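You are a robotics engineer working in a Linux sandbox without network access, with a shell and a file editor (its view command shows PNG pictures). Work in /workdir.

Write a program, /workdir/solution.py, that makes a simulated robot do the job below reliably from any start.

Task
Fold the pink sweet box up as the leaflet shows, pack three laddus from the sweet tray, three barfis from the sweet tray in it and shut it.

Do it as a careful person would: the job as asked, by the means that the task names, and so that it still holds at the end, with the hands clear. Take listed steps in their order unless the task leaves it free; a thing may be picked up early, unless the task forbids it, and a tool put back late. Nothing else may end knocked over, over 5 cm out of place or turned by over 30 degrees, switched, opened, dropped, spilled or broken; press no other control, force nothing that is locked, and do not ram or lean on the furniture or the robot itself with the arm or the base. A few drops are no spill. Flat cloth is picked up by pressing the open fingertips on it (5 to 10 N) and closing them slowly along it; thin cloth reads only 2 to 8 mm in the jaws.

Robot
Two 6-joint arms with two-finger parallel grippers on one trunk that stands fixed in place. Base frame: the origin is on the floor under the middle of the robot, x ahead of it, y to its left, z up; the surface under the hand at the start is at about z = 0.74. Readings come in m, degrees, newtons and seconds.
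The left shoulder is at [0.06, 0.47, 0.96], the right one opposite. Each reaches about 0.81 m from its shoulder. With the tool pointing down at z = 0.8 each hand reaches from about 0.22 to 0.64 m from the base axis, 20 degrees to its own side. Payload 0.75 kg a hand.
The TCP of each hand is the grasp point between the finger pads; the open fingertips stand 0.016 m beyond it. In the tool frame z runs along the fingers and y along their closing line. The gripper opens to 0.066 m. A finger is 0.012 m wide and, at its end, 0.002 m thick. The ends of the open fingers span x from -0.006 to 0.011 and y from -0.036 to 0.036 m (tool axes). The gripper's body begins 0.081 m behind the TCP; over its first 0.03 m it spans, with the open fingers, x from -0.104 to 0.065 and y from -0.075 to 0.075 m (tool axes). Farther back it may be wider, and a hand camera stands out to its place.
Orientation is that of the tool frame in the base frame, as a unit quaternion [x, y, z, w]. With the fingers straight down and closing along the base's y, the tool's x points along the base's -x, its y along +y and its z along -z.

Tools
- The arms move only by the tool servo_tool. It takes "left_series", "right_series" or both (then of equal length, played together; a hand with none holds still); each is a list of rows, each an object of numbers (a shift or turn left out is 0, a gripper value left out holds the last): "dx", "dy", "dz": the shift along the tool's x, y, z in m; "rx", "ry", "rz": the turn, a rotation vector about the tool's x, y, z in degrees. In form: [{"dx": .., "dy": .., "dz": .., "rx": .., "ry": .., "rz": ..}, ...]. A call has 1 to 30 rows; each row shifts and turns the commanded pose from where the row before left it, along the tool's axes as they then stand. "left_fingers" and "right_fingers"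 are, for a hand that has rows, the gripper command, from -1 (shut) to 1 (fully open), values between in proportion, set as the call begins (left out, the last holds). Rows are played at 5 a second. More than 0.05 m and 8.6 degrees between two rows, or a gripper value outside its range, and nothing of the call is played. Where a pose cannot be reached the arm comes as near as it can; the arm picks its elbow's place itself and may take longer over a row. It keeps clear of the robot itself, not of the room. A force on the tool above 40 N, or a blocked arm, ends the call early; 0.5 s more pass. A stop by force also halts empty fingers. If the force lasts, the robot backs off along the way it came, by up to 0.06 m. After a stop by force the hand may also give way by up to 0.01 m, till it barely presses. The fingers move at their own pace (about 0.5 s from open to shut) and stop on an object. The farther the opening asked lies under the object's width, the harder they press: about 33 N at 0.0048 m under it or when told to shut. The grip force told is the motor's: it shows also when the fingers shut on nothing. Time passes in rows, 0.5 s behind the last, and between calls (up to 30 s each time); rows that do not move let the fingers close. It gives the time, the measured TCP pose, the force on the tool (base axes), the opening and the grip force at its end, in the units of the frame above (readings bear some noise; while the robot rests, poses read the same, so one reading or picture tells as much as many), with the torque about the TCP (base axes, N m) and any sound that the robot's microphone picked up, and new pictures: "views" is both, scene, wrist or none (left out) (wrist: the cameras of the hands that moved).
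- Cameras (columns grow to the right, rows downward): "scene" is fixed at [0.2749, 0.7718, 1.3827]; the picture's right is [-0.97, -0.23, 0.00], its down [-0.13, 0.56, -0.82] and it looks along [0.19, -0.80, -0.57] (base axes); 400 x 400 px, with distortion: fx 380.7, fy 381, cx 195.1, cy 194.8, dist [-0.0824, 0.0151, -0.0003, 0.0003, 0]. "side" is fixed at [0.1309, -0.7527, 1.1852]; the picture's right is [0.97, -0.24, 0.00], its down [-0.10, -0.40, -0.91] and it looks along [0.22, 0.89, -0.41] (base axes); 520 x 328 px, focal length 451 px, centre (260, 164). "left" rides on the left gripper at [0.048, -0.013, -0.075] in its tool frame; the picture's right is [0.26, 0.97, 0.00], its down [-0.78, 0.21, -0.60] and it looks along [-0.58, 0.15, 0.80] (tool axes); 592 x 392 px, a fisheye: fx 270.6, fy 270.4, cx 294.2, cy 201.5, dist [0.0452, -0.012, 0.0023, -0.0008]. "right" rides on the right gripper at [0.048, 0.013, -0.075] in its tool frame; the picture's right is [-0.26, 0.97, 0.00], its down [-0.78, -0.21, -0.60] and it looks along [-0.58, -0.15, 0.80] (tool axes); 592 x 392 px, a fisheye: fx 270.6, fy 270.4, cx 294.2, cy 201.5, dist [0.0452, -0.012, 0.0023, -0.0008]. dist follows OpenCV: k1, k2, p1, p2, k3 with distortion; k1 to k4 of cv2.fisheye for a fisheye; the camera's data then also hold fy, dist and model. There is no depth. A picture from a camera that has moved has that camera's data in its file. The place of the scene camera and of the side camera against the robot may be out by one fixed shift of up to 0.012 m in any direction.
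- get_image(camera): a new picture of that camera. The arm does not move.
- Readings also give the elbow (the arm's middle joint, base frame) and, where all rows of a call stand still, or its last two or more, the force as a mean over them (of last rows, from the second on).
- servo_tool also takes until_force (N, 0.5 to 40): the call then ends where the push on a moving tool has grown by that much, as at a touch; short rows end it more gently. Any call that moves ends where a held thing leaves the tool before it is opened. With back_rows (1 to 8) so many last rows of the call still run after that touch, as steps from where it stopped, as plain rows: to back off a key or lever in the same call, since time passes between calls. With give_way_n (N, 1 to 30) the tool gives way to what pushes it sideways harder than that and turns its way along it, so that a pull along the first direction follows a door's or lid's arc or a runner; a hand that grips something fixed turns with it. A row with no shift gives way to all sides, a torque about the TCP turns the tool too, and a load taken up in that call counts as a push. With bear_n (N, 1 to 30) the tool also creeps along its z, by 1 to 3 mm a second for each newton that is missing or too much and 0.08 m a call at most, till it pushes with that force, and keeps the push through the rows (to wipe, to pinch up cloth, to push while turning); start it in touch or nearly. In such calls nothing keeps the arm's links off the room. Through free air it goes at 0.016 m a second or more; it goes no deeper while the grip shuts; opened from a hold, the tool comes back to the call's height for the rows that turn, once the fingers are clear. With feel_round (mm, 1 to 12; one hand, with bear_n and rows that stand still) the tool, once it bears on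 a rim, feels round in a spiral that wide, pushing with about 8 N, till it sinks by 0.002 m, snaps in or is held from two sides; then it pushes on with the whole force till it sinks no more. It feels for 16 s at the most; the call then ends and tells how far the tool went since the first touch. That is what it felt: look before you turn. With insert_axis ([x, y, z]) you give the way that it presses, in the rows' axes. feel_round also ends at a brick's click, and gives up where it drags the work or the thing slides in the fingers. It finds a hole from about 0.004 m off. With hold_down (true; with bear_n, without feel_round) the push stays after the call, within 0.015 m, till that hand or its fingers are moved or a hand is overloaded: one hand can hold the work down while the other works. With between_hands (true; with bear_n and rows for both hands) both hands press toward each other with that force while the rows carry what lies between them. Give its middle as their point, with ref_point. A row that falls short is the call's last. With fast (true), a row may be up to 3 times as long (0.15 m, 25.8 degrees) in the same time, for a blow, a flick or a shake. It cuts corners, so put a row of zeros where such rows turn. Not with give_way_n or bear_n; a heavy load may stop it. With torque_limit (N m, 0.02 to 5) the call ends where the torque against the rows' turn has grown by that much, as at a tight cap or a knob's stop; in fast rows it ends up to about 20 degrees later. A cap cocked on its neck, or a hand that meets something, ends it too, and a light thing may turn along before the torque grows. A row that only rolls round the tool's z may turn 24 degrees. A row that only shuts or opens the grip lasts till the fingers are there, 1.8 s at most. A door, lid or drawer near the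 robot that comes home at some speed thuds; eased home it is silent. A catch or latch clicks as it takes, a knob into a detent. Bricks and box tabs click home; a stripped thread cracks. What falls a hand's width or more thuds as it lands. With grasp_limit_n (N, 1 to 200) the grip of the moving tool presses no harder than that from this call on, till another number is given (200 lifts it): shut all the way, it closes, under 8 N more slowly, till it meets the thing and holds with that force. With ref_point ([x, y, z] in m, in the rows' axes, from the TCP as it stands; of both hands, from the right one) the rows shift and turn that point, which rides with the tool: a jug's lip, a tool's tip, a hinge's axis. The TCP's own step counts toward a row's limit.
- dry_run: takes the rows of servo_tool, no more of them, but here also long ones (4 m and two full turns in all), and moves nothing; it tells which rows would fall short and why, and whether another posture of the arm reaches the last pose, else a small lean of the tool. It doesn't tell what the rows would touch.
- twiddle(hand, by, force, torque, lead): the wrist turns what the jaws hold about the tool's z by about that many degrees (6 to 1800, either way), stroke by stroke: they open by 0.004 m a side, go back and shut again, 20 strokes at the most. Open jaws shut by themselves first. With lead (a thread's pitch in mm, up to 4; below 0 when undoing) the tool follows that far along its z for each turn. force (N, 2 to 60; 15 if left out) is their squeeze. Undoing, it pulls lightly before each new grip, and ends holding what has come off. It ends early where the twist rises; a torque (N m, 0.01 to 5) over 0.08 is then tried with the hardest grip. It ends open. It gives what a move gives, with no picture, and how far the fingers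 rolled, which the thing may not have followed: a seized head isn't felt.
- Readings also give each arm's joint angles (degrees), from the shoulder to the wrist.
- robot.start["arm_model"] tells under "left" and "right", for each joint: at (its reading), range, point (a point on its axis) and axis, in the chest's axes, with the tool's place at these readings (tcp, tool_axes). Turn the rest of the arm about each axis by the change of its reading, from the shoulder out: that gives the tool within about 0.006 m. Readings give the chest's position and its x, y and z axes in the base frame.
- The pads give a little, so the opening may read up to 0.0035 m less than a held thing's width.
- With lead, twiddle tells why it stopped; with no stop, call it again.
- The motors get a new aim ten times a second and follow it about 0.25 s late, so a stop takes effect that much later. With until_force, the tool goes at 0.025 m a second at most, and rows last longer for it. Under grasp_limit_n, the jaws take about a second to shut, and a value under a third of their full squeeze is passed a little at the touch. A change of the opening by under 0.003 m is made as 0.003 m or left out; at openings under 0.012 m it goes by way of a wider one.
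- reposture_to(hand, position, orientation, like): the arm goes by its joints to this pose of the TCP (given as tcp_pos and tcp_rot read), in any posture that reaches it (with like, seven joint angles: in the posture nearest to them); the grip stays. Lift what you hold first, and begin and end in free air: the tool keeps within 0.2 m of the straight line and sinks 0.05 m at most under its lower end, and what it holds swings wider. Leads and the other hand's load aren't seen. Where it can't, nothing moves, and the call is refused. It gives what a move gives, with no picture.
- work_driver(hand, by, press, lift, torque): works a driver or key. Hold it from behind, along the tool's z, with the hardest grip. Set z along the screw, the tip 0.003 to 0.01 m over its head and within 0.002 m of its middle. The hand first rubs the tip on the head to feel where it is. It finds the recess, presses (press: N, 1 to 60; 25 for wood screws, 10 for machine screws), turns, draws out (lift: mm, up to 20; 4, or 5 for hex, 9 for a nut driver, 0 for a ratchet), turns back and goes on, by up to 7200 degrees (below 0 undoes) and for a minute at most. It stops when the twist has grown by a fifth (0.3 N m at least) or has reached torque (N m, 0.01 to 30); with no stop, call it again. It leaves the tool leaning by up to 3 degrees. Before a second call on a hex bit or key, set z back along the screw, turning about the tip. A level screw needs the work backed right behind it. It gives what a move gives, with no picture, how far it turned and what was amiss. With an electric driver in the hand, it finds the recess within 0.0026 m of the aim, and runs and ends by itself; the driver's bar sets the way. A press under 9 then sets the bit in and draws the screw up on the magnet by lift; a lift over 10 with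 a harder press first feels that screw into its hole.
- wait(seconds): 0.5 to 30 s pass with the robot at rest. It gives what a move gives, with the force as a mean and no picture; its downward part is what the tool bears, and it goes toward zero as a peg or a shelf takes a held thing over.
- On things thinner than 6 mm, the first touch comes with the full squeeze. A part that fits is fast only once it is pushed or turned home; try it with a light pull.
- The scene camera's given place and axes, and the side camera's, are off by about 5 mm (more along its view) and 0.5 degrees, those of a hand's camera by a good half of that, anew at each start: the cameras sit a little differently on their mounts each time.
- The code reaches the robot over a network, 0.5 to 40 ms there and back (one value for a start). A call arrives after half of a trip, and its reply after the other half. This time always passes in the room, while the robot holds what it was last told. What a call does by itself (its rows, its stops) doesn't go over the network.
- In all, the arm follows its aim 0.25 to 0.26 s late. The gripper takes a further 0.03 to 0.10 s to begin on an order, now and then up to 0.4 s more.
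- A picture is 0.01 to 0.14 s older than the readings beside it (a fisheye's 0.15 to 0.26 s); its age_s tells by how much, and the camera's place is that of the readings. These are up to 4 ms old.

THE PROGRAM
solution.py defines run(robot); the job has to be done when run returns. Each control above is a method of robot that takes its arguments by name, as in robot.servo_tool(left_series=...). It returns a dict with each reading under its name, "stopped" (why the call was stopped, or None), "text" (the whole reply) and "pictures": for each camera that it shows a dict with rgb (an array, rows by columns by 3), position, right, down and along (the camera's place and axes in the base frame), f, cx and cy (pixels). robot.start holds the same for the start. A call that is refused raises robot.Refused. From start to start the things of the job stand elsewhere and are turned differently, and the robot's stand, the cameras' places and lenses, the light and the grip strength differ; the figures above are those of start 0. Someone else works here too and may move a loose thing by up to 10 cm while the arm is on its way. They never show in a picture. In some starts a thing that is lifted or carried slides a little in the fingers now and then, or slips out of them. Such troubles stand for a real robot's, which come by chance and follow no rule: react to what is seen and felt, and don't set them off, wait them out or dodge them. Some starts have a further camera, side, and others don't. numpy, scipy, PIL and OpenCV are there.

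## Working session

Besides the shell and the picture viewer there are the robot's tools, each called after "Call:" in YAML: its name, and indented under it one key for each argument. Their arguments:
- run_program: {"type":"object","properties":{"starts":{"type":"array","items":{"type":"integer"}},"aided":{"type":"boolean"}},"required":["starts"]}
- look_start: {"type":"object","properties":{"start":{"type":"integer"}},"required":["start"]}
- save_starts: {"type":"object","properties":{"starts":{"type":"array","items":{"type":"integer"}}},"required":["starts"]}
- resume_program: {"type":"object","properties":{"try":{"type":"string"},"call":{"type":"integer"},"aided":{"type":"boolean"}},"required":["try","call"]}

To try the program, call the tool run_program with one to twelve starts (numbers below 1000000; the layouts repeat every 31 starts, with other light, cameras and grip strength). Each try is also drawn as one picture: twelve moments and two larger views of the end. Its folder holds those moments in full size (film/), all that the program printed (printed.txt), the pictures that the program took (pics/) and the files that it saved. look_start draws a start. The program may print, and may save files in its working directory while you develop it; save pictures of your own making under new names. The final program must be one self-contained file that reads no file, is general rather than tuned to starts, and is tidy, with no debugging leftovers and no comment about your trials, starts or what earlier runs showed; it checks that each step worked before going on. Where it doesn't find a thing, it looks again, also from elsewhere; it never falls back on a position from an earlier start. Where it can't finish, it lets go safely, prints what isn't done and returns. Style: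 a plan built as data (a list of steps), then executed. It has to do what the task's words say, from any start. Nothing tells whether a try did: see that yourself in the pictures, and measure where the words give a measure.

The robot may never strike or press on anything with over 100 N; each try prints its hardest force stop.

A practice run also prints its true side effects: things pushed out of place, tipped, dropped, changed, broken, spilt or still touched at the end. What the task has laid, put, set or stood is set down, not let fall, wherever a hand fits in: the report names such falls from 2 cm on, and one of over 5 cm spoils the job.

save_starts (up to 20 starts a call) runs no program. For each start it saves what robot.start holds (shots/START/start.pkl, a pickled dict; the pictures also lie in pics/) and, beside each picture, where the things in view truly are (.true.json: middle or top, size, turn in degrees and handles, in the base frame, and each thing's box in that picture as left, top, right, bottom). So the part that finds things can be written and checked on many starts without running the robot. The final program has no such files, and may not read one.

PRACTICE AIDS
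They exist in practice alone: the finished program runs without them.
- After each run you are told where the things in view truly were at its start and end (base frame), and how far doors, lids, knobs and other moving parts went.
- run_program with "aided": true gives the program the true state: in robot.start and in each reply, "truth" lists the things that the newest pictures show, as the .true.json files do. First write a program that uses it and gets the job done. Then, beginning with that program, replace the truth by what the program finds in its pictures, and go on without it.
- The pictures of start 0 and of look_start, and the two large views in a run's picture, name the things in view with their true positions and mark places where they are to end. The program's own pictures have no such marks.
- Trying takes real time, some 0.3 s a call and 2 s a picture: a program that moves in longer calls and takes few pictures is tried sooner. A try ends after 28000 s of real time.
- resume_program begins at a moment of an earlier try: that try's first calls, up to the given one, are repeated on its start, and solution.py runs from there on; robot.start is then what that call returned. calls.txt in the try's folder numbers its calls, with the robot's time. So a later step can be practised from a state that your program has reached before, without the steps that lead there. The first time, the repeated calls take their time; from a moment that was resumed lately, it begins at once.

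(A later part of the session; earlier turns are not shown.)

Call:
run_program:
  starts: [23,24,25,26,27,28,29,30]

```text
start 23: the program ran to its end; ended at 1018 s after 407 calls; force stops 0; side effects: none; picture: runs/076_start23/film.png
truly, at the start (base frame, m): pink sweet box middle [0.317, 0.177, 0.741], turned -97.0 degrees; laddu middle [0.519, -0.115, 0.76], turned -47.0 degrees; pink sweet box inside top [0.318, 0.177, 0.743], turned -97.0 degrees; laddu middle [0.515, -0.04, 0.76], turned -87.0 degrees; laddu middle [0.523, -0.19, 0.76], turned -7.0 degrees; barfi middle [0.439, -0.044, 0.754], turned 179.0 degrees; barfi middle [0.443, -0.119, 0.754], turned -176.0 degrees; barfi middle [0.447, -0.194, 0.754], turned -171.0 degrees; sweet tray middle [0.481, -0.117, 0.747], turned -177.0 degrees; pink sweet box right side middle [0.302, 0.064, 0.741], turned to 0.0 degrees (shut 90.0, open 0.0); pink sweet box right back ear middle [0.393, 0.053, 0.741], turned to 0.0 degrees (shut 90.0, open 0.0); pink sweet box back wall middle [0.408, 0.166, 0.741], turned to -0.0 degrees (shut 90.0, open 0.0); pink sweet box right front ear middle [0.209, 0.076, 0.741], turned to -0.0 degrees (shut 90.0, open 0.0); pink sweet box front wall middle [0.225, 0.189, 0.741], turned to -0.0 degrees (shut 90.0, open 0.0); pink sweet box right lid wing middle [0.483, 0.052, 0.741], turned to 0.0 degrees (shut 90.0, open 0.0); pink sweet box lid middle [0.493, 0.155, 0.741], turned to -0.0 degrees (shut 90.0, open 0.0)
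truly, at the end (base frame, m): pink sweet box middle [0.322, 0.082, 0.741], turned 3.0 degrees; laddu middle [0.271, 0.109, 0.759], turned -9.0 degrees; pink sweet box inside top [0.321, 0.084, 0.743], turned 3.0 degrees; laddu middle [0.368, 0.114, 0.759], turned 31.0 degrees; laddu middle [0.321, 0.111, 0.759], turned 77.0 degrees; barfi middle [0.268, 0.069, 0.753], turned -89.0 degrees; barfi middle [0.374, 0.069, 0.753], turned -84.0 degrees; barfi middle [0.322, 0.065, 0.753], turned -87.0 degrees; pink sweet box wall top middle [0.325, 0.016, 0.787], turned to 87.7 degrees (shut 90.0, open 0.0); sweet tray middle [0.481, -0.115, 0.747], turned -175.0 degrees; pink sweet box right front ear middle [0.388, 0.02, 0.764], turned to 89.6 degrees (shut 90.0, open 0.0); pink sweet box lid flap middle [0.325, 0.025, 0.773], turned to 88.5 degrees (shut 90.0, open 0.0); pink sweet box front wall middle [0.325, 0.013, 0.764], turned to 89.3 degrees (shut 90.0, open 0.0); pink sweet box inner wall middle [0.325, 0.02, 0.765], turned to 91.4 degrees (shut 90.0, open 0.0); pink sweet box left front ear middle [0.262, 0.013, 0.764], turned to 89.6 degrees (shut 90.0, open 0.0); pink sweet box lid middle [0.321, 0.09, 0.789], turned to 90.6 degrees (shut 90.0, open 0.0)
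truly, parts that move: pink sweet box right side turns from 90 (shut) to 0 (open) degrees: 0 at the start, 0 to 137.7 on the way, 89.5 at the end; pink sweet box right back ear turns from 90 (shut) to 0 (open) degrees: 0 at the start, -6.8 to 155.8 on the way, 89.3 at the end; pink sweet box back wall turns from 90 (shut) to 0 (open) degrees: -0 at the start, -0.4 to 90.6 on the way, 87 at the end; pink sweet box right front ear turns from 90 (shut) to 0 (open) degrees: -0 at the start, -6.8 to 138.7 on the way, 89.6 at the end; pink sweet box front wall turns from 90 (shut) to 0 (open) degrees: -0 at the start, -0 to 90.7 on the way, 89.3 at the end; pink sweet box right lid wing turns from 90 (shut) to 0 (open) degrees: 0 at the start, 0 to 172 on the way, 102.9 at the end; pink sweet box lid turns from 90 (shut) to 0 (open) degrees: -0 at the start, -0.4 to 92.6 on the way, 90.6 at the end; pink sweet box wall top turns from 90 (shut) to 0 (open) degrees: -0 at the start, -0 to 94.9 on the way, 87.7 at the end
The box is folded, packed and shut.

start 24: the program ran to its end; ended at 1002 s after 410 calls; force stops 0; side effects: none; picture: runs/076_start24/film.png
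truly, at the start (base frame, m): pink sweet box middle [0.324, 0.179, 0.741], turned -59.0 degrees; laddu middle [0.512, -0.16, 0.76], turned -165.0 degrees; pink sweet box inside top [0.325, 0.18, 0.743], turned -59.0 degrees; laddu middle [0.439, -0.179, 0.76], turned -125.0 degrees; laddu middle [0.367, -0.197, 0.76], turned -85.0 degrees; barfi middle [0.493, -0.086, 0.754], turned 101.0 degrees; barfi middle [0.347, -0.124, 0.754], turned 111.0 degrees; barfi middle [0.42, -0.105, 0.754], turned 106.0 degrees; pink sweet box front wall middle [0.245, 0.132, 0.741], turned to -0.0 degrees (shut 90.0, open 0.0); pink sweet box wall top middle [0.223, 0.118, 0.741], turned to -0.0 degrees (shut 90.0, open 0.0); pink sweet box inner wall middle [0.201, 0.105, 0.741], turned to 0.0 degrees (shut 90.0, open 0.0); pink sweet box right front ear middle [0.302, 0.033, 0.741], turned to -0.0 degrees (shut 90.0, open 0.0); sweet tray middle [0.43, -0.142, 0.747], turned 105.0 degrees; pink sweet box right side middle [0.383, 0.082, 0.741], turned to 0.0 degrees (shut 90.0, open 0.0); pink sweet box left front ear middle [0.184, 0.228, 0.741], turned to -0.0 degrees (shut 90.0, open 0.0); pink sweet box left side middle [0.264, 0.277, 0.741], turned to 0.0 degrees (shut 90.0, open 0.0)
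truly, at the end (base frame, m): pink sweet box middle [0.319, 0.038, 0.741], turned 4.0 degrees; laddu middle [0.27, 0.064, 0.759], turned -100.0 degrees; pink sweet box inside top [0.319, 0.04, 0.743], turned 4.0 degrees; laddu middle [0.365, 0.071, 0.759], turned -133.0 degrees; laddu middle [0.317, 0.067, 0.759], turned -170.0 degrees; barfi middle [0.27, 0.022, 0.753], turned 2.0 degrees; barfi middle [0.371, 0.026, 0.753], turned 95.0 degrees; barfi middle [0.32, 0.023, 0.753], turned 95.0 degrees; pink sweet box wall top middle [0.324, -0.027, 0.787], turned to 87.7 degrees (shut 90.0, open 0.0); sweet tray middle [0.429, -0.142, 0.747], turned 105.0 degrees; pink sweet box front wall middle [0.324, -0.031, 0.764], turned to 89.3 degrees (shut 90.0, open 0.0); pink sweet box right front ear middle [0.387, -0.022, 0.764], turned to 89.6 degrees (shut 90.0, open 0.0); pink sweet box inner wall middle [0.324, -0.024, 0.765], turned to 91.4 degrees (shut 90.0, open 0.0); pink sweet box lid flap middle [0.323, -0.019, 0.767], turned to 86.5 degrees (shut 90.0, open 0.0); pink sweet box left front ear middle [0.261, -0.032, 0.764], turned to 89.6 degrees (shut 90.0, open 0.0); pink sweet box lid middle [0.318, 0.045, 0.786], turned to 93.1 degrees (shut 90.0, open 0.0)
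truly, parts that move: pink sweet box front wall turns from 90 (shut) to 0 (open) degrees: -0 at the start, -0 to 90.7 on the way, 89.3 at the end; pink sweet box wall top turns from 90 (shut) to 0 (open) degrees: -0 at the start, -0 to 94.7 on the way, 87.7 at the end; pink sweet box inner wall turns from 90 (shut) to 0 (open) degrees: 0 at the start, 0 to 110.1 on the way, 91.4 at the end; pink sweet box right front ear turns from 90 (shut) to 0 (open) degrees: -0 at the start, -3.8 to 140.3 on the way, 89.6 at the end; pink sweet box right side turns from 90 (shut) to 0 (open) degrees: 0 at the start, 0 to 136.3 on the way, 89 at the end; pink sweet box left front ear turns from 90 (shut) to 0 (open) degrees: -0 at the start, -4 to 139.9 on the way, 89.6 at the end; pink sweet box left side turns from 90 (shut) to 0 (open) degrees: 0 at the start, 0 to 136.4 on the way, 90.4 at the end; pink sweet box back wall turns from 90 (shut) to 0 (open) degrees: -0 at the start, -0.5 to 90.6 on the way, 87.3 at the end
The box is folded, packed and shut.

start 25: the program ran to its end; ended at 1173 s after 495 calls; force stops 0; side effects: sw tray was pushed out of place; picture: runs/076_start25/film.png
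truly, at the start (base frame, m): pink sweet box middle [0.335, 0.29, 0.741], turned -118.0 degrees; laddu middle [0.406, -0.071, 0.76], turned 94.0 degrees; pink sweet box inside top [0.337, 0.289, 0.743], turned -118.0 degrees; laddu middle [0.362, -0.132, 0.76], turned 54.0 degrees; laddu middle [0.451, -0.011, 0.76], turned 134.0 degrees; barfi middle [0.468, -0.117, 0.754], turned -35.0 degrees; barfi middle [0.423, -0.177, 0.754], turned -40.0 degrees; barfi middle [0.512, -0.056, 0.754], turned -30.0 degrees; pink sweet box right back ear middle [0.363, 0.147, 0.741], turned to 0.0 degrees (shut 90.0, open 0.0); pink sweet box right side middle [0.282, 0.189, 0.741], turned to 0.0 degrees (shut 90.0, open 0.0); pink sweet box right lid wing middle [0.447, 0.114, 0.741], turned to 0.0 degrees (shut 90.0, open 0.0); pink sweet box back wall middle [0.416, 0.247, 0.741], turned to -0.0 degrees (shut 90.0, open 0.0); pink sweet box right front ear middle [0.199, 0.234, 0.741], turned to -0.0 degrees (shut 90.0, open 0.0); pink sweet box lid middle [0.493, 0.207, 0.741], turned to -0.0 degrees (shut 90.0, open 0.0); sweet tray middle [0.437, -0.094, 0.747], turned -36.0 degrees; pink sweet box front wall middle [0.254, 0.333, 0.741], turned to -0.0 degrees (shut 90.0, open 0.0)
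truly, at the end (base frame, m): pink sweet box middle [0.323, 0.044, 0.741], turned 4.0 degrees; laddu middle [0.272, 0.071, 0.759], turned 3.0 degrees; pink sweet box inside top [0.323, 0.046, 0.743], turned 4.0 degrees; laddu middle [0.37, 0.077, 0.759], turned 53.0 degrees; laddu middle [0.322, 0.071, 0.759], turned 99.0 degrees; barfi middle [0.277, 0.025, 0.753], turned -86.0 degrees; barfi middle [0.371, 0.033, 0.753], turned -86.0 degrees; barfi middle [0.522, -0.206, 0.754], turned -79.0 degrees; pink sweet box lid flap middle [0.314, 0.163, 0.913], turned to 41.2 degrees (shut 90.0, open 0.0); sweet tray middle [0.42, -0.224, 0.747], turned -79.0 degrees; pink sweet box lid middle [0.314, 0.159, 0.835], turned to 35.4 degrees (shut 90.0, open 0.0); pink sweet box right lid wing middle [0.398, 0.15, 0.841], turned to 103.5 degrees (shut 90.0, open 0.0); pink sweet box left lid wing middle [0.233, 0.138, 0.841], turned to 102.7 degrees (shut 90.0, open 0.0); pink sweet box wall top middle [0.328, -0.022, 0.787], turned to 87.7 degrees (shut 90.0, open 0.0); pink sweet box right front ear middle [0.391, -0.017, 0.764], turned to 89.6 degrees (shut 90.0, open 0.0); pink sweet box front wall middle [0.328, -0.025, 0.764], turned to 89.4 degrees (shut 90.0, open 0.0)
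truly, parts that move: pink sweet box right back ear turns from 90 (shut) to 0 (open) degrees: 0 at the start, -6.8 to 155.6 on the way, 90.5 at the end; pink sweet box right side turns from 90 (shut) to 0 (open) degrees: 0 at the start, 0 to 137.7 on the way, 89 at the end; pink sweet box right lid wing turns from 90 (shut) to 0 (open) degrees: 0 at the start, 0 to 172 on the way, 103.5 at the end; pink sweet box back wall turns from 90 (shut) to 0 (open) degrees: -0 at the start, -0.6 to 90.6 on the way, 42.8 at the end; pink sweet box right front ear turns from 90 (shut) to 0 (open) degrees: -0 at the start, -6.9 to 141.7 on the way, 89.6 at the end; pink sweet box lid turns from 90 (shut) to 0 (open) degrees: -0 at the start, -0.3 to 66.6 on the way, 35.4 at the end; pink sweet box front wall turns from 90 (shut) to 0 (open) degrees: -0 at the start, -0 to 90.7 on the way, 89.4 at the end; pink sweet box wall top turns from 90 (shut) to 0 (open) degrees: -0 at the start, -0 to 94.1 on the way, 87.7 at the end
Could not pack barfi number 3: the fingers do not close on the sweet.
Not done: pack barfi number 3; shut the box; put the tray back

start 26: the program ran to its end; ended at 1000 s after 399 calls; force stops 0; side effects: none; picture: runs/076_start26/film.png
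truly, at the start (base frame, m): pink sweet box middle [0.314, 0.106, 0.741], turned -18.0 degrees; laddu middle [0.43, -0.344, 0.76], turned 92.0 degrees; pink sweet box inside top [0.314, 0.107, 0.743], turned -18.0 degrees; laddu middle [0.426, -0.194, 0.76], turned 172.0 degrees; laddu middle [0.428, -0.269, 0.76], turned 132.0 degrees; barfi middle [0.502, -0.192, 0.754], turned 8.0 degrees; barfi middle [0.506, -0.341, 0.754], turned -2.0 degrees; barfi middle [0.504, -0.266, 0.754], turned 3.0 degrees; pink sweet box right front ear middle [0.393, -0.019, 0.741], turned to -0.0 degrees (shut 90.0, open 0.0); pink sweet box front wall middle [0.286, 0.018, 0.741], turned to -0.0 degrees (shut 90.0, open 0.0); pink sweet box wall top middle [0.278, -0.006, 0.741], turned to -0.0 degrees (shut 90.0, open 0.0); pink sweet box right side middle [0.422, 0.071, 0.741], turned to 0.0 degrees (shut 90.0, open 0.0); pink sweet box inner wall middle [0.27, -0.03, 0.741], turned to 0.0 degrees (shut 90.0, open 0.0); pink sweet box right back ear middle [0.45, 0.158, 0.741], turned to 0.0 degrees (shut 90.0, open 0.0); pink sweet box back wall middle [0.342, 0.193, 0.741], turned to -0.0 degrees (shut 90.0, open 0.0); pink sweet box left front ear middle [0.176, 0.051, 0.741], turned to -0.0 degrees (shut 90.0, open 0.0)
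truly, at the end (base frame, m): pink sweet box middle [0.325, 0.036, 0.741], turned 3.0 degrees; laddu middle [0.275, 0.063, 0.759], turned 174.0 degrees; pink sweet box inside top [0.325, 0.038, 0.743], turned 3.0 degrees; laddu middle [0.373, 0.066, 0.759], turned 134.0 degrees; laddu middle [0.324, 0.067, 0.759], turned 95.0 degrees; barfi middle [0.274, 0.019, 0.753], turned 0.0 degrees; barfi middle [0.376, 0.024, 0.753], turned 5.0 degrees; barfi middle [0.325, 0.021, 0.753], turned 3.0 degrees; pink sweet box wall top middle [0.329, -0.03, 0.787], turned to 85.4 degrees (shut 90.0, open 0.0); pink sweet box lid flap middle [0.328, -0.021, 0.769], turned to 86.9 degrees (shut 90.0, open 0.0); pink sweet box front wall middle [0.329, -0.033, 0.764], turned to 89.4 degrees (shut 90.0, open 0.0); pink sweet box inner wall middle [0.329, -0.026, 0.765], turned to 93.6 degrees (shut 90.0, open 0.0); pink sweet box left front ear middle [0.266, -0.033, 0.764], turned to 89.6 degrees (shut 90.0, open 0.0); pink sweet box lid middle [0.325, 0.043, 0.787], turned to 92.6 degrees (shut 90.0, open 0.0); pink sweet box right front ear middle [0.392, -0.026, 0.764], turned to 89.6 degrees (shut 90.0, open 0.0); pink sweet box left lid wing middle [0.242, 0.036, 0.77], turned to 102.3 degrees (shut 90.0, open 0.0)
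truly, parts that move: pink sweet box right front ear turns from 90 (shut) to 0 (open) degrees: -0 at the start, -6.7 to 142.6 on the way, 89.6 at the end; pink sweet box front wall turns from 90 (shut) to 0 (open) degrees: -0 at the start, -0 to 90.7 on the way, 89.4 at the end; pink sweet box wall top turns from 90 (shut) to 0 (open) degrees: -0 at the start, -0 to 92.2 on the way, 85.4 at the end; pink sweet box right side turns from 90 (shut) to 0 (open) degrees: 0 at the start, 0 to 137.7 on the way, 88.9 at the end; pink sweet box inner wall turns from 90 (shut) to 0 (open) degrees: 0 at the start, 0 to 110.2 on the way, 93.6 at the end; pink sweet box right back ear turns from 90 (shut) to 0 (open) degrees: 0 at the start, -6.7 to 149.6 on the way, 89.4 at the end; pink sweet box back wall turns from 90 (shut) to 0 (open) degrees: -0 at the start, -0.4 to 90.6 on the way, 87.2 at the end; pink sweet box left front ear turns from 90 (shut) to 0 (open) degrees: -0 at the start, -5.9 to 140.1 on the way, 89.6 at the end
The box is folded, packed and shut.

start 27: the program ran to its end; ended at 994 s after 395 calls; force stops 0; side effects: none; picture: runs/076_start27/film.png
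truly, at the start (base frame, m): pink sweet box middle [0.342, 0.12, 0.741], turned -67.0 degrees; laddu middle [0.465, -0.181, 0.76], turned 162.0 degrees; pink sweet box inside top [0.343, 0.121, 0.743], turned -67.0 degrees; laddu middle [0.504, -0.244, 0.76], turned 122.0 degrees; laddu middle [0.425, -0.117, 0.76], turned -158.0 degrees; barfi middle [0.569, -0.204, 0.754], turned 28.0 degrees; barfi middle [0.49, -0.077, 0.754], turned 38.0 degrees; barfi middle [0.529, -0.141, 0.754], turned 33.0 degrees; pink sweet box front wall middle [0.258, 0.084, 0.741], turned to -0.0 degrees (shut 90.0, open 0.0); pink sweet box wall top middle [0.234, 0.073, 0.741], turned to -0.0 degrees (shut 90.0, open 0.0); pink sweet box right front ear middle [0.301, -0.022, 0.741], turned to -0.0 degrees (shut 90.0, open 0.0); pink sweet box inner wall middle [0.211, 0.063, 0.741], turned to 0.0 degrees (shut 90.0, open 0.0); pink sweet box right side middle [0.387, 0.015, 0.741], turned to 0.0 degrees (shut 90.0, open 0.0); pink sweet box left front ear middle [0.21, 0.187, 0.741], turned to -0.0 degrees (shut 90.0, open 0.0); sweet tray middle [0.497, -0.161, 0.747], turned 32.0 degrees; pink sweet box left side middle [0.297, 0.225, 0.741], turned to 0.0 degrees (shut 90.0, open 0.0)
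truly, at the end (base frame, m): pink sweet box middle [0.329, 0.043, 0.741], turned 7.0 degrees; laddu middle [0.276, 0.069, 0.759], turned -98.0 degrees; pink sweet box inside top [0.329, 0.045, 0.743], turned 7.0 degrees; laddu middle [0.373, 0.077, 0.759], turned -135.0 degrees; laddu middle [0.325, 0.073, 0.759], turned -174.0 degrees; barfi middle [0.275, 0.024, 0.753], turned 92.0 degrees; barfi middle [0.382, 0.033, 0.753], turned 98.0 degrees; barfi middle [0.33, 0.029, 0.753], turned 97.0 degrees; pink sweet box wall top middle [0.337, -0.023, 0.787], turned to 86.8 degrees (shut 90.0, open 0.0); pink sweet box front wall middle [0.337, -0.026, 0.764], turned to 89.4 degrees (shut 90.0, open 0.0); pink sweet box right front ear middle [0.399, -0.015, 0.764], turned to 89.6 degrees (shut 90.0, open 0.0); pink sweet box inner wall middle [0.336, -0.019, 0.765], turned to 92.3 degrees (shut 90.0, open 0.0); pink sweet box lid flap middle [0.336, -0.014, 0.766], turned to 86.0 degrees (shut 90.0, open 0.0); sweet tray middle [0.504, -0.153, 0.747], turned 34.0 degrees; pink sweet box left front ear middle [0.274, -0.03, 0.764], turned to 89.6 degrees (shut 90.0, open 0.0); pink sweet box lid middle [0.328, 0.05, 0.785], turned to 93.6 degrees (shut 90.0, open 0.0)
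truly, parts that move: pink sweet box front wall turns from 90 (shut) to 0 (open) degrees: -0 at the start, -0 to 90.7 on the way, 89.4 at the end; pink sweet box wall top turns from 90 (shut) to 0 (open) degrees: -0 at the start, -0 to 94 on the way, 86.8 at the end; pink sweet box right front ear turns from 90 (shut) to 0 (open) degrees: -0 at the start, -7.7 to 135.6 on the way, 89.6 at the end; pink sweet box inner wall turns from 90 (shut) to 0 (open) degrees: 0 at the start, 0 to 110.1 on the way, 92.3 at the end; pink sweet box right side turns from 90 (shut) to 0 (open) degrees: 0 at the start, 0 to 138.1 on the way, 89 at the end; pink sweet box left front ear turns from 90 (shut) to 0 (open) degrees: -0 at the start, -2.6 to 144.2 on the way, 89.6 at the end; pink sweet box left side turns from 90 (shut) to 0 (open) degrees: 0 at the start, 0 to 135.7 on the way, 90.6 at the end; pink sweet box back wall turns from 90 (shut) to 0 (open) degrees: -0 at the start, -0.7 to 90.7 on the way, 87.3 at the end
The box is folded, packed and shut.

start 28: the program ran to its end; ended at 981 s after 394 calls; force stops 0; side effects: none; picture: runs/076_start28/film.png
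truly, at the start (base frame, m): pink sweet box middle [0.336, 0.144, 0.741], turned -57.0 degrees; laddu middle [0.384, -0.082, 0.76], turned -12.0 degrees; pink sweet box inside top [0.338, 0.145, 0.743], turned -57.0 degrees; laddu middle [0.458, -0.098, 0.76], turned 28.0 degrees; laddu middle [0.531, -0.113, 0.76], turned 68.0 degrees; barfi middle [0.515, -0.188, 0.754], turned -96.0 degrees; barfi middle [0.442, -0.172, 0.754], turned -101.0 degrees; barfi middle [0.368, -0.156, 0.754], turned -106.0 degrees; pink sweet box front wall middle [0.259, 0.094, 0.741], turned to -0.0 degrees (shut 90.0, open 0.0); pink sweet box right side middle [0.398, 0.048, 0.741], turned to 0.0 degrees (shut 90.0, open 0.0); pink sweet box wall top middle [0.238, 0.08, 0.741], turned to -0.0 degrees (shut 90.0, open 0.0); pink sweet box right front ear middle [0.319, -0.003, 0.741], turned to -0.0 degrees (shut 90.0, open 0.0); pink sweet box back wall middle [0.414, 0.194, 0.741], turned to -0.0 degrees (shut 90.0, open 0.0); pink sweet box inner wall middle [0.216, 0.066, 0.741], turned to 0.0 degrees (shut 90.0, open 0.0); pink sweet box right back ear middle [0.475, 0.098, 0.741], turned to 0.0 degrees (shut 90.0, open 0.0); pink sweet box left side middle [0.275, 0.24, 0.741], turned to 0.0 degrees (shut 90.0, open 0.0)
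truly, at the end (base frame, m): pink sweet box middle [0.332, 0.051, 0.741], turned 5.0 degrees; laddu middle [0.281, 0.078, 0.759], turned 19.0 degrees; pink sweet box inside top [0.332, 0.053, 0.743], turned 5.0 degrees; laddu middle [0.379, 0.084, 0.759], turned 37.0 degrees; laddu middle [0.331, 0.082, 0.759], turned 88.0 degrees; barfi middle [0.281, 0.035, 0.753], turned -88.0 degrees; barfi middle [0.384, 0.04, 0.753], turned -85.0 degrees; barfi middle [0.333, 0.035, 0.753], turned -85.0 degrees; pink sweet box wall top middle [0.338, -0.015, 0.787], turned to 87.6 degrees (shut 90.0, open 0.0); sweet tray middle [0.455, -0.138, 0.747], turned -102.0 degrees; pink sweet box front wall middle [0.338, -0.018, 0.764], turned to 89.3 degrees (shut 90.0, open 0.0); pink sweet box right front ear middle [0.401, -0.009, 0.764], turned to 89.6 degrees (shut 90.0, open 0.0); pink sweet box lid flap middle [0.337, -0.007, 0.768], turned to 86.7 degrees (shut 90.0, open 0.0); pink sweet box inner wall middle [0.338, -0.011, 0.765], turned to 91.5 degrees (shut 90.0, open 0.0); pink sweet box left front ear middle [0.275, -0.02, 0.764], turned to 89.6 degrees (shut 90.0, open 0.0); pink sweet box lid middle [0.332, 0.058, 0.786], turned to 92.9 degrees (shut 90.0, open 0.0)
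truly, parts that move: pink sweet box front wall turns from 90 (shut) to 0 (open) degrees: -0 at the start, -0 to 90.7 on the way, 89.3 at the end; pink sweet box right side turns from 90 (shut) to 0 (open) degrees: 0 at the start, 0 to 138 on the way, 89 at the end; pink sweet box wall top turns from 90 (shut) to 0 (open) degrees: -0 at the start, -0 to 94.5 on the way, 87.6 at the end; pink sweet box right front ear turns from 90 (shut) to 0 (open) degrees: -0 at the start, -7.4 to 140.4 on the way, 89.6 at the end; pink sweet box back wall turns from 90 (shut) to 0 (open) degrees: -0 at the start, -0.5 to 90.9 on the way, 87.3 at the end; pink sweet box inner wall turns from 90 (shut) to 0 (open) degrees: 0 at the start, 0 to 110.3 on the way, 91.5 at the end; pink sweet box right back ear turns from 90 (shut) to 0 (open) degrees: 0 at the start, -7.4 to 149.8 on the way, 89.4 at the end; pink sweet box left side turns from 90 (shut) to 0 (open) degrees: 0 at the start, 0 to 138.2 on the way, 89.3 at the end
The box is folded, packed and shut.

start 29: the program ran to its end; ended at 982 s after 428 calls; force stops 0; side effects: none; picture: runs/076_start29/film.png
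truly, at the start (base frame, m): pink sweet box middle [0.321, 0.131, 0.741], turned -88.0 degrees; laddu middle [0.468, -0.084, 0.76], turned -74.0 degrees; pink sweet box inside top [0.323, 0.131, 0.743], turned -88.0 degrees; laddu middle [0.489, -0.156, 0.76], turned -34.0 degrees; laddu middle [0.511, -0.228, 0.76], turned 6.0 degrees; barfi middle [0.395, -0.106, 0.754], turned -168.0 degrees; barfi middle [0.417, -0.178, 0.754], turned -163.0 degrees; barfi middle [0.438, -0.25, 0.754], turned -158.0 degrees; sweet tray middle [0.453, -0.167, 0.747], turned -164.0 degrees; pink sweet box back wall middle [0.413, 0.135, 0.741], turned to -0.0 degrees (shut 90.0, open 0.0); pink sweet box right side middle [0.326, 0.017, 0.741], turned to 0.0 degrees (shut 90.0, open 0.0); pink sweet box front wall middle [0.229, 0.127, 0.741], turned to -0.0 degrees (shut 90.0, open 0.0); pink sweet box right back ear middle [0.417, 0.021, 0.741], turned to 0.0 degrees (shut 90.0, open 0.0); pink sweet box wall top middle [0.204, 0.126, 0.741], turned to -0.0 degrees (shut 90.0, open 0.0); pink sweet box left side middle [0.316, 0.245, 0.741], turned to 0.0 degrees (shut 90.0, open 0.0); pink sweet box right front ear middle [0.232, 0.013, 0.741], turned to -0.0 degrees (shut 90.0, open 0.0)
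truly, at the end (base frame, m): pink sweet box middle [0.315, 0.046, 0.741], turned 3.0 degrees; laddu middle [0.266, 0.073, 0.759], turned 2.0 degrees; pink sweet box inside top [0.315, 0.047, 0.743], turned 3.0 degrees; laddu middle [0.363, 0.075, 0.759], turned 42.0 degrees; laddu middle [0.316, 0.076, 0.759], turned 80.0 degrees; barfi middle [0.27, 0.03, 0.753], turned -86.0 degrees; barfi middle [0.417, -0.173, 0.754], turned -162.0 degrees; barfi middle [0.439, -0.246, 0.754], turned -155.0 degrees; pink sweet box lid flap middle [0.309, 0.165, 0.912], turned to 45.2 degrees (shut 90.0, open 0.0); pink sweet box wall top middle [0.319, -0.02, 0.787], turned to 87.4 degrees (shut 90.0, open 0.0); sweet tray middle [0.452, -0.162, 0.747], turned -162.0 degrees; pink sweet box right front ear middle [0.382, -0.017, 0.764], turned to 89.6 degrees (shut 90.0, open 0.0); pink sweet box front wall middle [0.319, -0.024, 0.764], turned to 89.4 degrees (shut 90.0, open 0.0); pink sweet box inner wall middle [0.319, -0.016, 0.765], turned to 91.7 degrees (shut 90.0, open 0.0); pink sweet box lid middle [0.309, 0.161, 0.835], turned to 35.2 degrees (shut 90.0, open 0.0); pink sweet box right lid wing middle [0.393, 0.15, 0.841], turned to 103.4 degrees (shut 90.0, open 0.0)
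truly, parts that move: pink sweet box back wall turns from 90 (shut) to 0 (open) degrees: -0 at the start, -0.6 to 90.6 on the way, 42.6 at the end; pink sweet box right side turns from 90 (shut) to 0 (open) degrees: 0 at the start, 0 to 133.6 on the way, 89 at the end; pink sweet box front wall turns from 90 (shut) to 0 (open) degrees: -0 at the start, -0 to 90.7 on the way, 89.4 at the end; pink sweet box right back ear turns from 90 (shut) to 0 (open) degrees: 0 at the start, 0 to 152.6 on the way, 89 at the end; pink sweet box wall top turns from 90 (shut) to 0 (open) degrees: -0 at the start, -0 to 94.7 on the way, 87.4 at the end; pink sweet box left side turns from 90 (shut) to 0 (open) degrees: 0 at the start, 0 to 136.5 on the way, 90.1 at the end; pink sweet box right front ear turns from 90 (shut) to 0 (open) degrees: -0 at the start, -0 to 137.4 on the way, 89.6 at the end; pink sweet box left back ear turns from 90 (shut) to 0 (open) degrees: 0 at the start, -4.2 to 142.5 on the way, 86.3 at the end
Could not pack barfi number 2: a pose is out of reach.
Not done: pack barfi number 2; pack barfi number 3; shut the box

start 30: the program ran to its end; ended at 1043 s after 418 calls; force stops 0; side effects: none; picture: runs/076_start30/film.png
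truly, at the start (base frame, m): pink sweet box middle [0.412, 0.204, 0.741], turned -14.0 degrees; laddu middle [0.482, -0.055, 0.76], turned 118.0 degrees; pink sweet box inside top [0.413, 0.206, 0.743], turned -14.0 degrees; laddu middle [0.364, -0.148, 0.76], turned 38.0 degrees; laddu middle [0.423, -0.102, 0.76], turned 78.0 degrees; barfi middle [0.529, -0.115, 0.754], turned -46.0 degrees; barfi middle [0.411, -0.208, 0.754], turned -56.0 degrees; barfi middle [0.47, -0.161, 0.754], turned -51.0 degrees; sweet tray middle [0.447, -0.131, 0.747], turned -52.0 degrees; pink sweet box left front ear middle [0.279, 0.139, 0.741], turned to -0.0 degrees (shut 90.0, open 0.0); pink sweet box front wall middle [0.391, 0.115, 0.741], turned to -0.0 degrees (shut 90.0, open 0.0); pink sweet box wall top middle [0.385, 0.09, 0.741], turned to -0.0 degrees (shut 90.0, open 0.0); pink sweet box inner wall middle [0.379, 0.065, 0.741], turned to 0.0 degrees (shut 90.0, open 0.0); pink sweet box left side middle [0.301, 0.231, 0.741], turned to 0.0 degrees (shut 90.0, open 0.0); pink sweet box right front ear middle [0.501, 0.086, 0.741], turned to -0.0 degrees (shut 90.0, open 0.0); pink sweet box left back ear middle [0.323, 0.32, 0.741], turned to 0.0 degrees (shut 90.0, open 0.0)
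truly, at the end (base frame, m): pink sweet box middle [0.327, 0.051, 0.741], turned 5.0 degrees; laddu middle [0.276, 0.078, 0.759], turned 7.0 degrees; pink sweet box inside top [0.327, 0.052, 0.743], turned 5.0 degrees; laddu middle [0.372, 0.084, 0.759], turned 50.0 degrees; laddu middle [0.325, 0.081, 0.759], turned 90.0 degrees; barfi middle [0.279, 0.032, 0.753], turned -86.0 degrees; barfi middle [0.38, 0.042, 0.753], turned -77.0 degrees; barfi middle [0.329, 0.036, 0.753], turned -85.0 degrees; pink sweet box wall top middle [0.333, -0.015, 0.787], turned to 86.6 degrees (shut 90.0, open 0.0); sweet tray middle [0.447, -0.132, 0.747], turned -52.0 degrees; pink sweet box front wall middle [0.333, -0.018, 0.764], turned to 89.4 degrees (shut 90.0, open 0.0); pink sweet box right front ear middle [0.396, -0.009, 0.764], turned to 89.6 degrees (shut 90.0, open 0.0); pink sweet box inner wall middle [0.333, -0.011, 0.765], turned to 92.4 degrees (shut 90.0, open 0.0); pink sweet box lid flap middle [0.332, -0.007, 0.765], turned to 85.4 degrees (shut 90.0, open 0.0); pink sweet box left front ear middle [0.27, -0.021, 0.764], turned to 89.6 degrees (shut 90.0, open 0.0); pink sweet box lid middle [0.327, 0.058, 0.785], turned to 94.2 degrees (shut 90.0, open 0.0)
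truly, parts that move: pink sweet box left front ear turns from 90 (shut) to 0 (open) degrees: -0 at the start, -1.7 to 140.6 on the way, 89.6 at the end; pink sweet box front wall turns from 90 (shut) to 0 (open) degrees: -0 at the start, -0 to 90.7 on the way, 89.4 at the end; pink sweet box wall top turns from 90 (shut) to 0 (open) degrees: -0 at the start, -0 to 92.6 on the way, 86.6 at the end; pink sweet box inner wall turns from 90 (shut) to 0 (open) degrees: 0 at the start, 0 to 110.2 on the way, 92.4 at the end; pink sweet box left side turns from 90 (shut) to 0 (open) degrees: 0 at the start, 0 to 135.2 on the way, 90.3 at the end; pink sweet box right front ear turns from 90 (shut) to 0 (open) degrees: -0 at the start, -6.1 to 139.9 on the way, 89.6 at the end; pink sweet box left back ear turns from 90 (shut) to 0 (open) degrees: 0 at the start, -1.7 to 144.5 on the way, 89.4 at the end; pink sweet box back wall turns from 90 (shut) to 0 (open) degrees: -0 at the start, -0.5 to 90.6 on the way, 87.4 at the end
The box is folded, packed and shut.
```

```bash
cd /workdir
ls runs/076_start25 | head; sed -n '1,3p;372,440p' runs/076_start25/calls.txt | cut -c1-260
```

```text
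calls.txt
film
film.png
pics
printed.txt
solution.py
1 2.3 s reposture_to
2 3.1 s reposture_to
3 5.6 s servo_tool
372 951.8 s servo_tool
373 953.6 s servo_tool
374 954.3 s servo_tool
375 956.1 s servo_tool
376 956.8 s servo_tool
377 958.6 s servo_tool
378 959.3 s servo_tool
379 960.3 s servo_tool
380 961.2 s servo_tool
381 962.4 s servo_tool
382 963.5 s servo_tool
383 966.9 s servo_tool
384 970.6 s servo_tool
385 971.9 s servo_tool
386 972.8 s servo_tool
387 973.8 s servo_tool
388 974.9 s servo_tool
389 978.5 s servo_tool
390 982.0 s servo_tool
391 983.8 s servo_tool
392 985.5 s servo_tool
393 986.8 s servo_tool
394 988.5 s servo_tool
395 989.3 s servo_tool
396 991.0 s servo_tool
397 991.8 s servo_tool
398 993.5 s servo_tool
399 994.3 s servo_tool
400 995.2 s servo_tool
401 996.2 s servo_tool
402 997.3 s servo_tool
403 998.5 s servo_tool
404 1002.0 s servo_tool
405 1005.8 s servo_tool
406 1007.0 s servo_tool
407 1007.9 s servo_tool
408 1008.9 s servo_tool
409 1010.0 s servo_tool
410 1013.6 s servo_tool
411 1017.2 s servo_tool
412 1019.0 s servo_tool
413 1021.3 s servo_tool
414 1022.2 s servo_tool
415 1024.0 s servo_tool
416 1024.7 s servo_tool
417 1026.5 s servo_tool
418 1027.2 s servo_tool
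419 1029.0 s servo_tool
420 1029.7 s servo_tool
421 1030.7 s servo_tool
422 1031.6 s servo_tool
423 1032.8 s servo_tool
424 1033.9 s servo_tool
425 1037.5 s servo_tool
426 1041.3 s servo_tool
427 1042.5 s servo_tool
428 1043.5 s servo_tool
429 1044.5 s servo_tool
430 1045.6 s servo_tool
431 1049.2 s servo_tool
432 1052.7 s servo_tool
433 1054.4 s servo_tool
434 1056.2 s servo_tool
435 1056.9 s servo_tool
436 1058.7 s servo_tool
437 1059.4 s servo_tool
438 1061.2 s servo_tool
439 1061.9 s servo_tool
440 1063.7 s servo_tool
```

View /workdir/runs/076_start25/film.png

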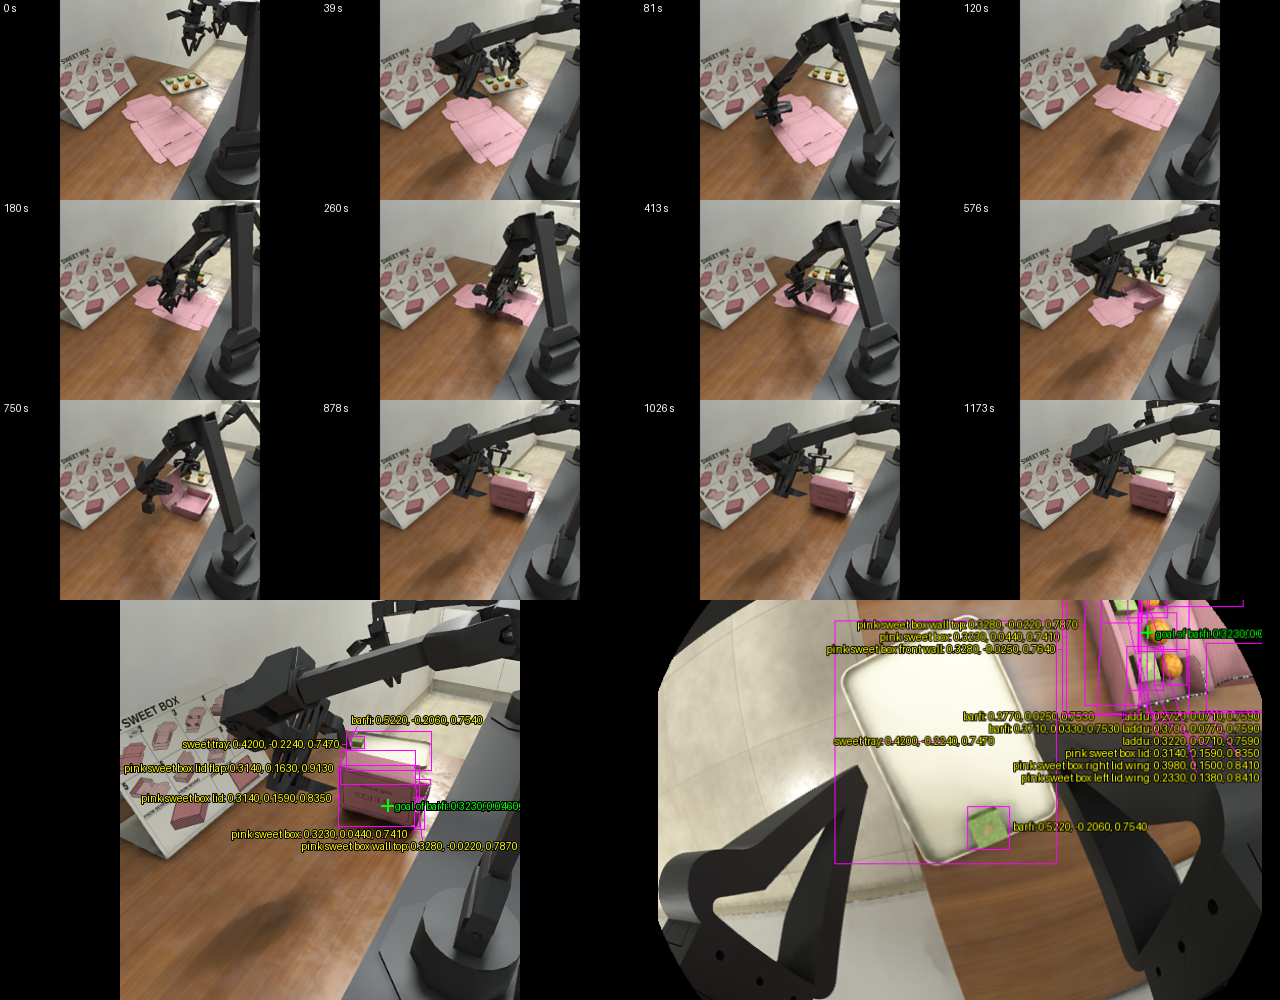

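```bash
cd /workdir && ls runs/076_start25/pics | grep png | tail -42 | tr '\n' ' '; echo; ls runs/076_start29/pics | grep png | tail -36 | tr '\n' ' '; cat > mont.py <<'E'
import sys,cv2,numpy as np,glob
run=sys.argv[1]; ims=[]
for n in sys.argv[2:]:
    f=glob.glob('/workdir/runs/%s/pics/%s*.png'%(run,n if '_' in n else n+'_right'))[0]
    im=cv2.rotate(cv2.imread(f),cv2.ROTATE_180); im=cv2.resize(im,(474,314)); cv2.putText(im,f.split('/')[-1],(3,14),0,.5,(0,255,255),1); ims.append(im)
while len(ims)%3: ims.append(ims[0]*0)
cv2.imwrite('/workdir/v/m.png',np.vstack([np.hstack(ims[i:i+3]) for i in range(0,len(ims),3)]))
E
```

```text
486_right.png 487_right.png 501_left.png 501_right.png 502_left.png 502_right.png 507_right.png 509_right.png 510_right.png 513_left.png 513_right.png 514_left.png 514_right.png 515_right.png 516_right.png 519_right.png 520_right.png 521_right.png 524_left.png 524_right.png 525_left.png 525_right.png 526_right.png 527_right.png 530_right.png 531_right.png 532_right.png 535_left.png 535_right.png 536_left.png 536_right.png 538_right.png 539_right.png 542_right.png 543_right.png 544_right.png 547_left.png 547_right.png 548_left.png 548_right.png 549_right.png 550_right.png 
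374_right.png 378_right.png 379_right.png 380_right.png 383_right.png 388_right.png 389_left.png 413_left.png 413_right.png 416_left.png 416_right.png 421_left.png 428_left.png 428_right.png 430_left.png 430_right.png 435_left.png 444_left.png 444_right.png 445_left.png 445_right.png 450_left.png 459_left.png 459_right.png 462_left.png 462_right.png 468_right.png 469_left.png 469_right.png 470_left.png 470_right.png 474_left.png 474_right.png 475_right.png 481_left.png 481_right.png 
```

```bash
cd /workdir && ls runs/076_start25/pics | grep -c png; ls runs/076_start29/pics | grep -c png;  ls runs/076_start29/pics | grep png | sort -n | tail -60 | tr '\n' ' '; ./stub "tries=4,abort=False"
```

```text
190
149
278_left.png 278_right.png 284_left.png 284_right.png 285_left.png 285_right.png 340_left.png 340_right.png 341_left.png 341_right.png 349_left.png 349_right.png 350_left.png 350_right.png 351_right.png 354_right.png 358_right.png 359_right.png 360_right.png 361_right.png 364_right.png 369_right.png 370_right.png 371_right.png 374_right.png 378_right.png 379_right.png 380_right.png 383_right.png 388_right.png 389_left.png 413_left.png 413_right.png 416_left.png 416_right.png 421_left.png 428_left.png 428_right.png 430_left.png 430_right.png 435_left.png 444_left.png 444_right.png 445_left.png 445_right.png 450_left.png 459_left.png 459_right.png 462_left.png 462_right.png 468_right.png 469_left.png 469_right.png 470_left.png 470_right.png 474_left.png 474_right.png 475_right.png 481_left.png 481_right.png 
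```

Call:
run_program:
  starts: [25,29]
  aided: true

```text
start 25: the program ran to its end; ended at 1015 s after 399 calls; force stops 0; side effects: none; picture: runs/077_start25/film.png
truly, at the start (base frame, m): pink sweet box middle [0.335, 0.29, 0.741], turned -118.0 degrees; laddu middle [0.406, -0.071, 0.76], turned 94.0 degrees; pink sweet box inside top [0.337, 0.289, 0.743], turned -118.0 degrees; laddu middle [0.362, -0.132, 0.76], turned 54.0 degrees; laddu middle [0.451, -0.011, 0.76], turned 134.0 degrees; barfi middle [0.468, -0.117, 0.754], turned -35.0 degrees; barfi middle [0.423, -0.177, 0.754], turned -40.0 degrees; barfi middle [0.512, -0.056, 0.754], turned -30.0 degrees; pink sweet box right back ear middle [0.363, 0.147, 0.741], turned to 0.0 degrees (shut 90.0, open 0.0); pink sweet box right side middle [0.282, 0.189, 0.741], turned to 0.0 degrees (shut 90.0, open 0.0); pink sweet box right lid wing middle [0.447, 0.114, 0.741], turned to 0.0 degrees (shut 90.0, open 0.0); pink sweet box back wall middle [0.416, 0.247, 0.741], turned to -0.0 degrees (shut 90.0, open 0.0); pink sweet box right front ear middle [0.199, 0.234, 0.741], turned to -0.0 degrees (shut 90.0, open 0.0); pink sweet box lid middle [0.493, 0.207, 0.741], turned to -0.0 degrees (shut 90.0, open 0.0); sweet tray middle [0.437, -0.094, 0.747], turned -36.0 degrees; pink sweet box front wall middle [0.254, 0.333, 0.741], turned to -0.0 degrees (shut 90.0, open 0.0)
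truly, at the end (base frame, m): pink sweet box middle [0.313, 0.112, 0.741], turned 8.0 degrees; laddu middle [0.262, 0.137, 0.759], turned 7.0 degrees; pink sweet box inside top [0.313, 0.114, 0.743], turned 8.0 degrees; laddu middle [0.359, 0.148, 0.759], turned 57.0 degrees; laddu middle [0.311, 0.14, 0.759], turned 98.0 degrees; barfi middle [0.266, 0.088, 0.753], turned -84.0 degrees; barfi middle [0.364, 0.102, 0.753], turned -83.0 degrees; barfi middle [0.316, 0.095, 0.753], turned -83.0 degrees; sweet tray middle [0.437, -0.098, 0.747], turned -37.0 degrees; pink sweet box wall top middle [0.322, 0.047, 0.787], turned to 87.5 degrees (shut 90.0, open 0.0); pink sweet box front wall middle [0.322, 0.044, 0.764], turned to 89.3 degrees (shut 90.0, open 0.0); pink sweet box lid flap middle [0.321, 0.055, 0.771], turned to 87.8 degrees (shut 90.0, open 0.0); pink sweet box right front ear middle [0.384, 0.055, 0.764], turned to 89.6 degrees (shut 90.0, open 0.0); pink sweet box inner wall middle [0.321, 0.051, 0.765], turned to 91.5 degrees (shut 90.0, open 0.0); pink sweet box left front ear middle [0.259, 0.039, 0.764], turned to 89.6 degrees (shut 90.0, open 0.0); pink sweet box back wall middle [0.304, 0.182, 0.764], turned to 87.1 degrees (shut 90.0, open 0.0)
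truly, parts that move: pink sweet box right back ear turns from 90 (shut) to 0 (open) degrees: 0 at the start, -5.6 to 143.6 on the way, 89.3 at the end; pink sweet box right side turns from 90 (shut) to 0 (open) degrees: 0 at the start, 0 to 137.1 on the way, 89 at the end; pink sweet box right lid wing turns from 90 (shut) to 0 (open) degrees: 0 at the start, 0 to 172 on the way, 103 at the end; pink sweet box back wall turns from 90 (shut) to 0 (open) degrees: -0 at the start, -0.8 to 90.6 on the way, 87.1 at the end; pink sweet box right front ear turns from 90 (shut) to 0 (open) degrees: -0 at the start, -5.6 to 141.7 on the way, 89.6 at the end; pink sweet box lid turns from 90 (shut) to 0 (open) degrees: -0 at the start, -0.5 to 92.1 on the way, 91.5 at the end; pink sweet box front wall turns from 90 (shut) to 0 (open) degrees: -0 at the start, -0 to 90.7 on the way, 89.3 at the end; pink sweet box wall top turns from 90 (shut) to 0 (open) degrees: -0 at the start, -0 to 94.1 on the way, 87.5 at the end
The box is folded, packed and shut.

start 29: the program ran to its end; ended at 1013 s after 410 calls; force stops 0; side effects: none; picture: runs/077_start29/film.png
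truly, at the start (base frame, m): pink sweet box middle [0.321, 0.131, 0.741], turned -88.0 degrees; laddu middle [0.468, -0.084, 0.76], turned -74.0 degrees; pink sweet box inside top [0.323, 0.131, 0.743], turned -88.0 degrees; laddu middle [0.489, -0.156, 0.76], turned -34.0 degrees; laddu middle [0.511, -0.228, 0.76], turned 6.0 degrees; barfi middle [0.395, -0.106, 0.754], turned -168.0 degrees; barfi middle [0.417, -0.178, 0.754], turned -163.0 degrees; barfi middle [0.438, -0.25, 0.754], turned -158.0 degrees; sweet tray middle [0.453, -0.167, 0.747], turned -164.0 degrees; pink sweet box back wall middle [0.413, 0.135, 0.741], turned to -0.0 degrees (shut 90.0, open 0.0); pink sweet box right side middle [0.326, 0.017, 0.741], turned to 0.0 degrees (shut 90.0, open 0.0); pink sweet box front wall middle [0.229, 0.127, 0.741], turned to -0.0 degrees (shut 90.0, open 0.0); pink sweet box right back ear middle [0.417, 0.021, 0.741], turned to 0.0 degrees (shut 90.0, open 0.0); pink sweet box wall top middle [0.204, 0.126, 0.741], turned to -0.0 degrees (shut 90.0, open 0.0); pink sweet box left side middle [0.316, 0.245, 0.741], turned to 0.0 degrees (shut 90.0, open 0.0); pink sweet box right front ear middle [0.232, 0.013, 0.741], turned to -0.0 degrees (shut 90.0, open 0.0)
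truly, at the end (base frame, m): pink sweet box middle [0.323, 0.046, 0.741], turned 4.0 degrees; laddu middle [0.273, 0.074, 0.759], turned -2.0 degrees; pink sweet box inside top [0.323, 0.048, 0.743], turned 4.0 degrees; laddu middle [0.369, 0.076, 0.759], turned 39.0 degrees; laddu middle [0.321, 0.077, 0.759], turned 79.0 degrees; barfi middle [0.271, 0.03, 0.753], turned -88.0 degrees; barfi middle [0.375, 0.032, 0.753], turned -85.0 degrees; barfi middle [0.322, 0.031, 0.753], turned -86.0 degrees; pink sweet box wall top middle [0.327, -0.02, 0.787], turned to 87.7 degrees (shut 90.0, open 0.0); sweet tray middle [0.451, -0.165, 0.747], turned -163.0 degrees; pink sweet box right front ear middle [0.39, -0.016, 0.764], turned to 89.6 degrees (shut 90.0, open 0.0); pink sweet box front wall middle [0.327, -0.023, 0.764], turned to 89.3 degrees (shut 90.0, open 0.0); pink sweet box inner wall middle [0.327, -0.016, 0.765], turned to 91.3 degrees (shut 90.0, open 0.0); pink sweet box lid flap middle [0.326, -0.012, 0.768], turned to 86.6 degrees (shut 90.0, open 0.0); pink sweet box left front ear middle [0.264, -0.024, 0.764], turned to 89.6 degrees (shut 90.0, open 0.0); pink sweet box lid middle [0.322, 0.053, 0.786], turned to 93.0 degrees (shut 90.0, open 0.0)
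truly, parts that move: pink sweet box back wall turns from 90 (shut) to 0 (open) degrees: -0 at the start, -0.4 to 90.7 on the way, 87.3 at the end; pink sweet box right side turns from 90 (shut) to 0 (open) degrees: 0 at the start, 0 to 137.4 on the way, 89 at the end; pink sweet box front wall turns from 90 (shut) to 0 (open) degrees: -0 at the start, -0 to 90.7 on the way, 89.3 at the end; pink sweet box right back ear turns from 90 (shut) to 0 (open) degrees: 0 at the start, -6.1 to 151.7 on the way, 89.4 at the end; pink sweet box wall top turns from 90 (shut) to 0 (open) degrees: -0 at the start, -0 to 94.3 on the way, 87.7 at the end; pink sweet box left side turns from 90 (shut) to 0 (open) degrees: 0 at the start, 0 to 137.3 on the way, 90.5 at the end; pink sweet box right front ear turns from 90 (shut) to 0 (open) degrees: -0 at the start, -6.1 to 142.3 on the way, 89.6 at the end; pink sweet box left back ear turns from 90 (shut) to 0 (open) degrees: 0 at the start, -6 to 149.3 on the way, 89.4 at the end
The box is folded, packed and shut.
```

```bash
cd /workdir && ls runs/076_start25/pics | sort -n | awk -F_ '$1>440' | grep -v 'png' | head -8; ls runs/076_start25/pics | grep png | sort -n | awk -F_ '$1>430' | tr '\n' ' '; python mont.py 076_start25 507 509 510 515 516 519 526 527 530 538 539 542
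```

```text
443_right.json
444_right.json
458_left.json
458_right.json
459_left.json
459_right.json
464_right.json
465_right.json
436_left.png 436_right.png 437_left.png 437_right.png 443_right.png 444_right.png 458_left.png 458_right.png 459_left.png 459_right.png 464_right.png 465_right.png 480_left.png 480_right.png 481_left.png 481_right.png 486_right.png 487_right.png 501_left.png 501_right.png 502_left.png 502_right.png 507_right.png 509_right.png 510_right.png 513_left.png 513_right.png 514_left.png 514_right.png 515_right.png 516_right.png 519_right.png 520_right.png 521_right.png 524_left.png 524_right.png 525_left.png 525_right.png 526_right.png 527_right.png 530_right.png 531_right.png 532_right.png 535_left.png 535_right.png 536_left.png 536_right.png 538_right.png 539_right.png 542_right.png 543_right.png 544_right.png 547_left.png 547_right.png 548_left.png 548_right.png 549_right.png 550_right.png 
```

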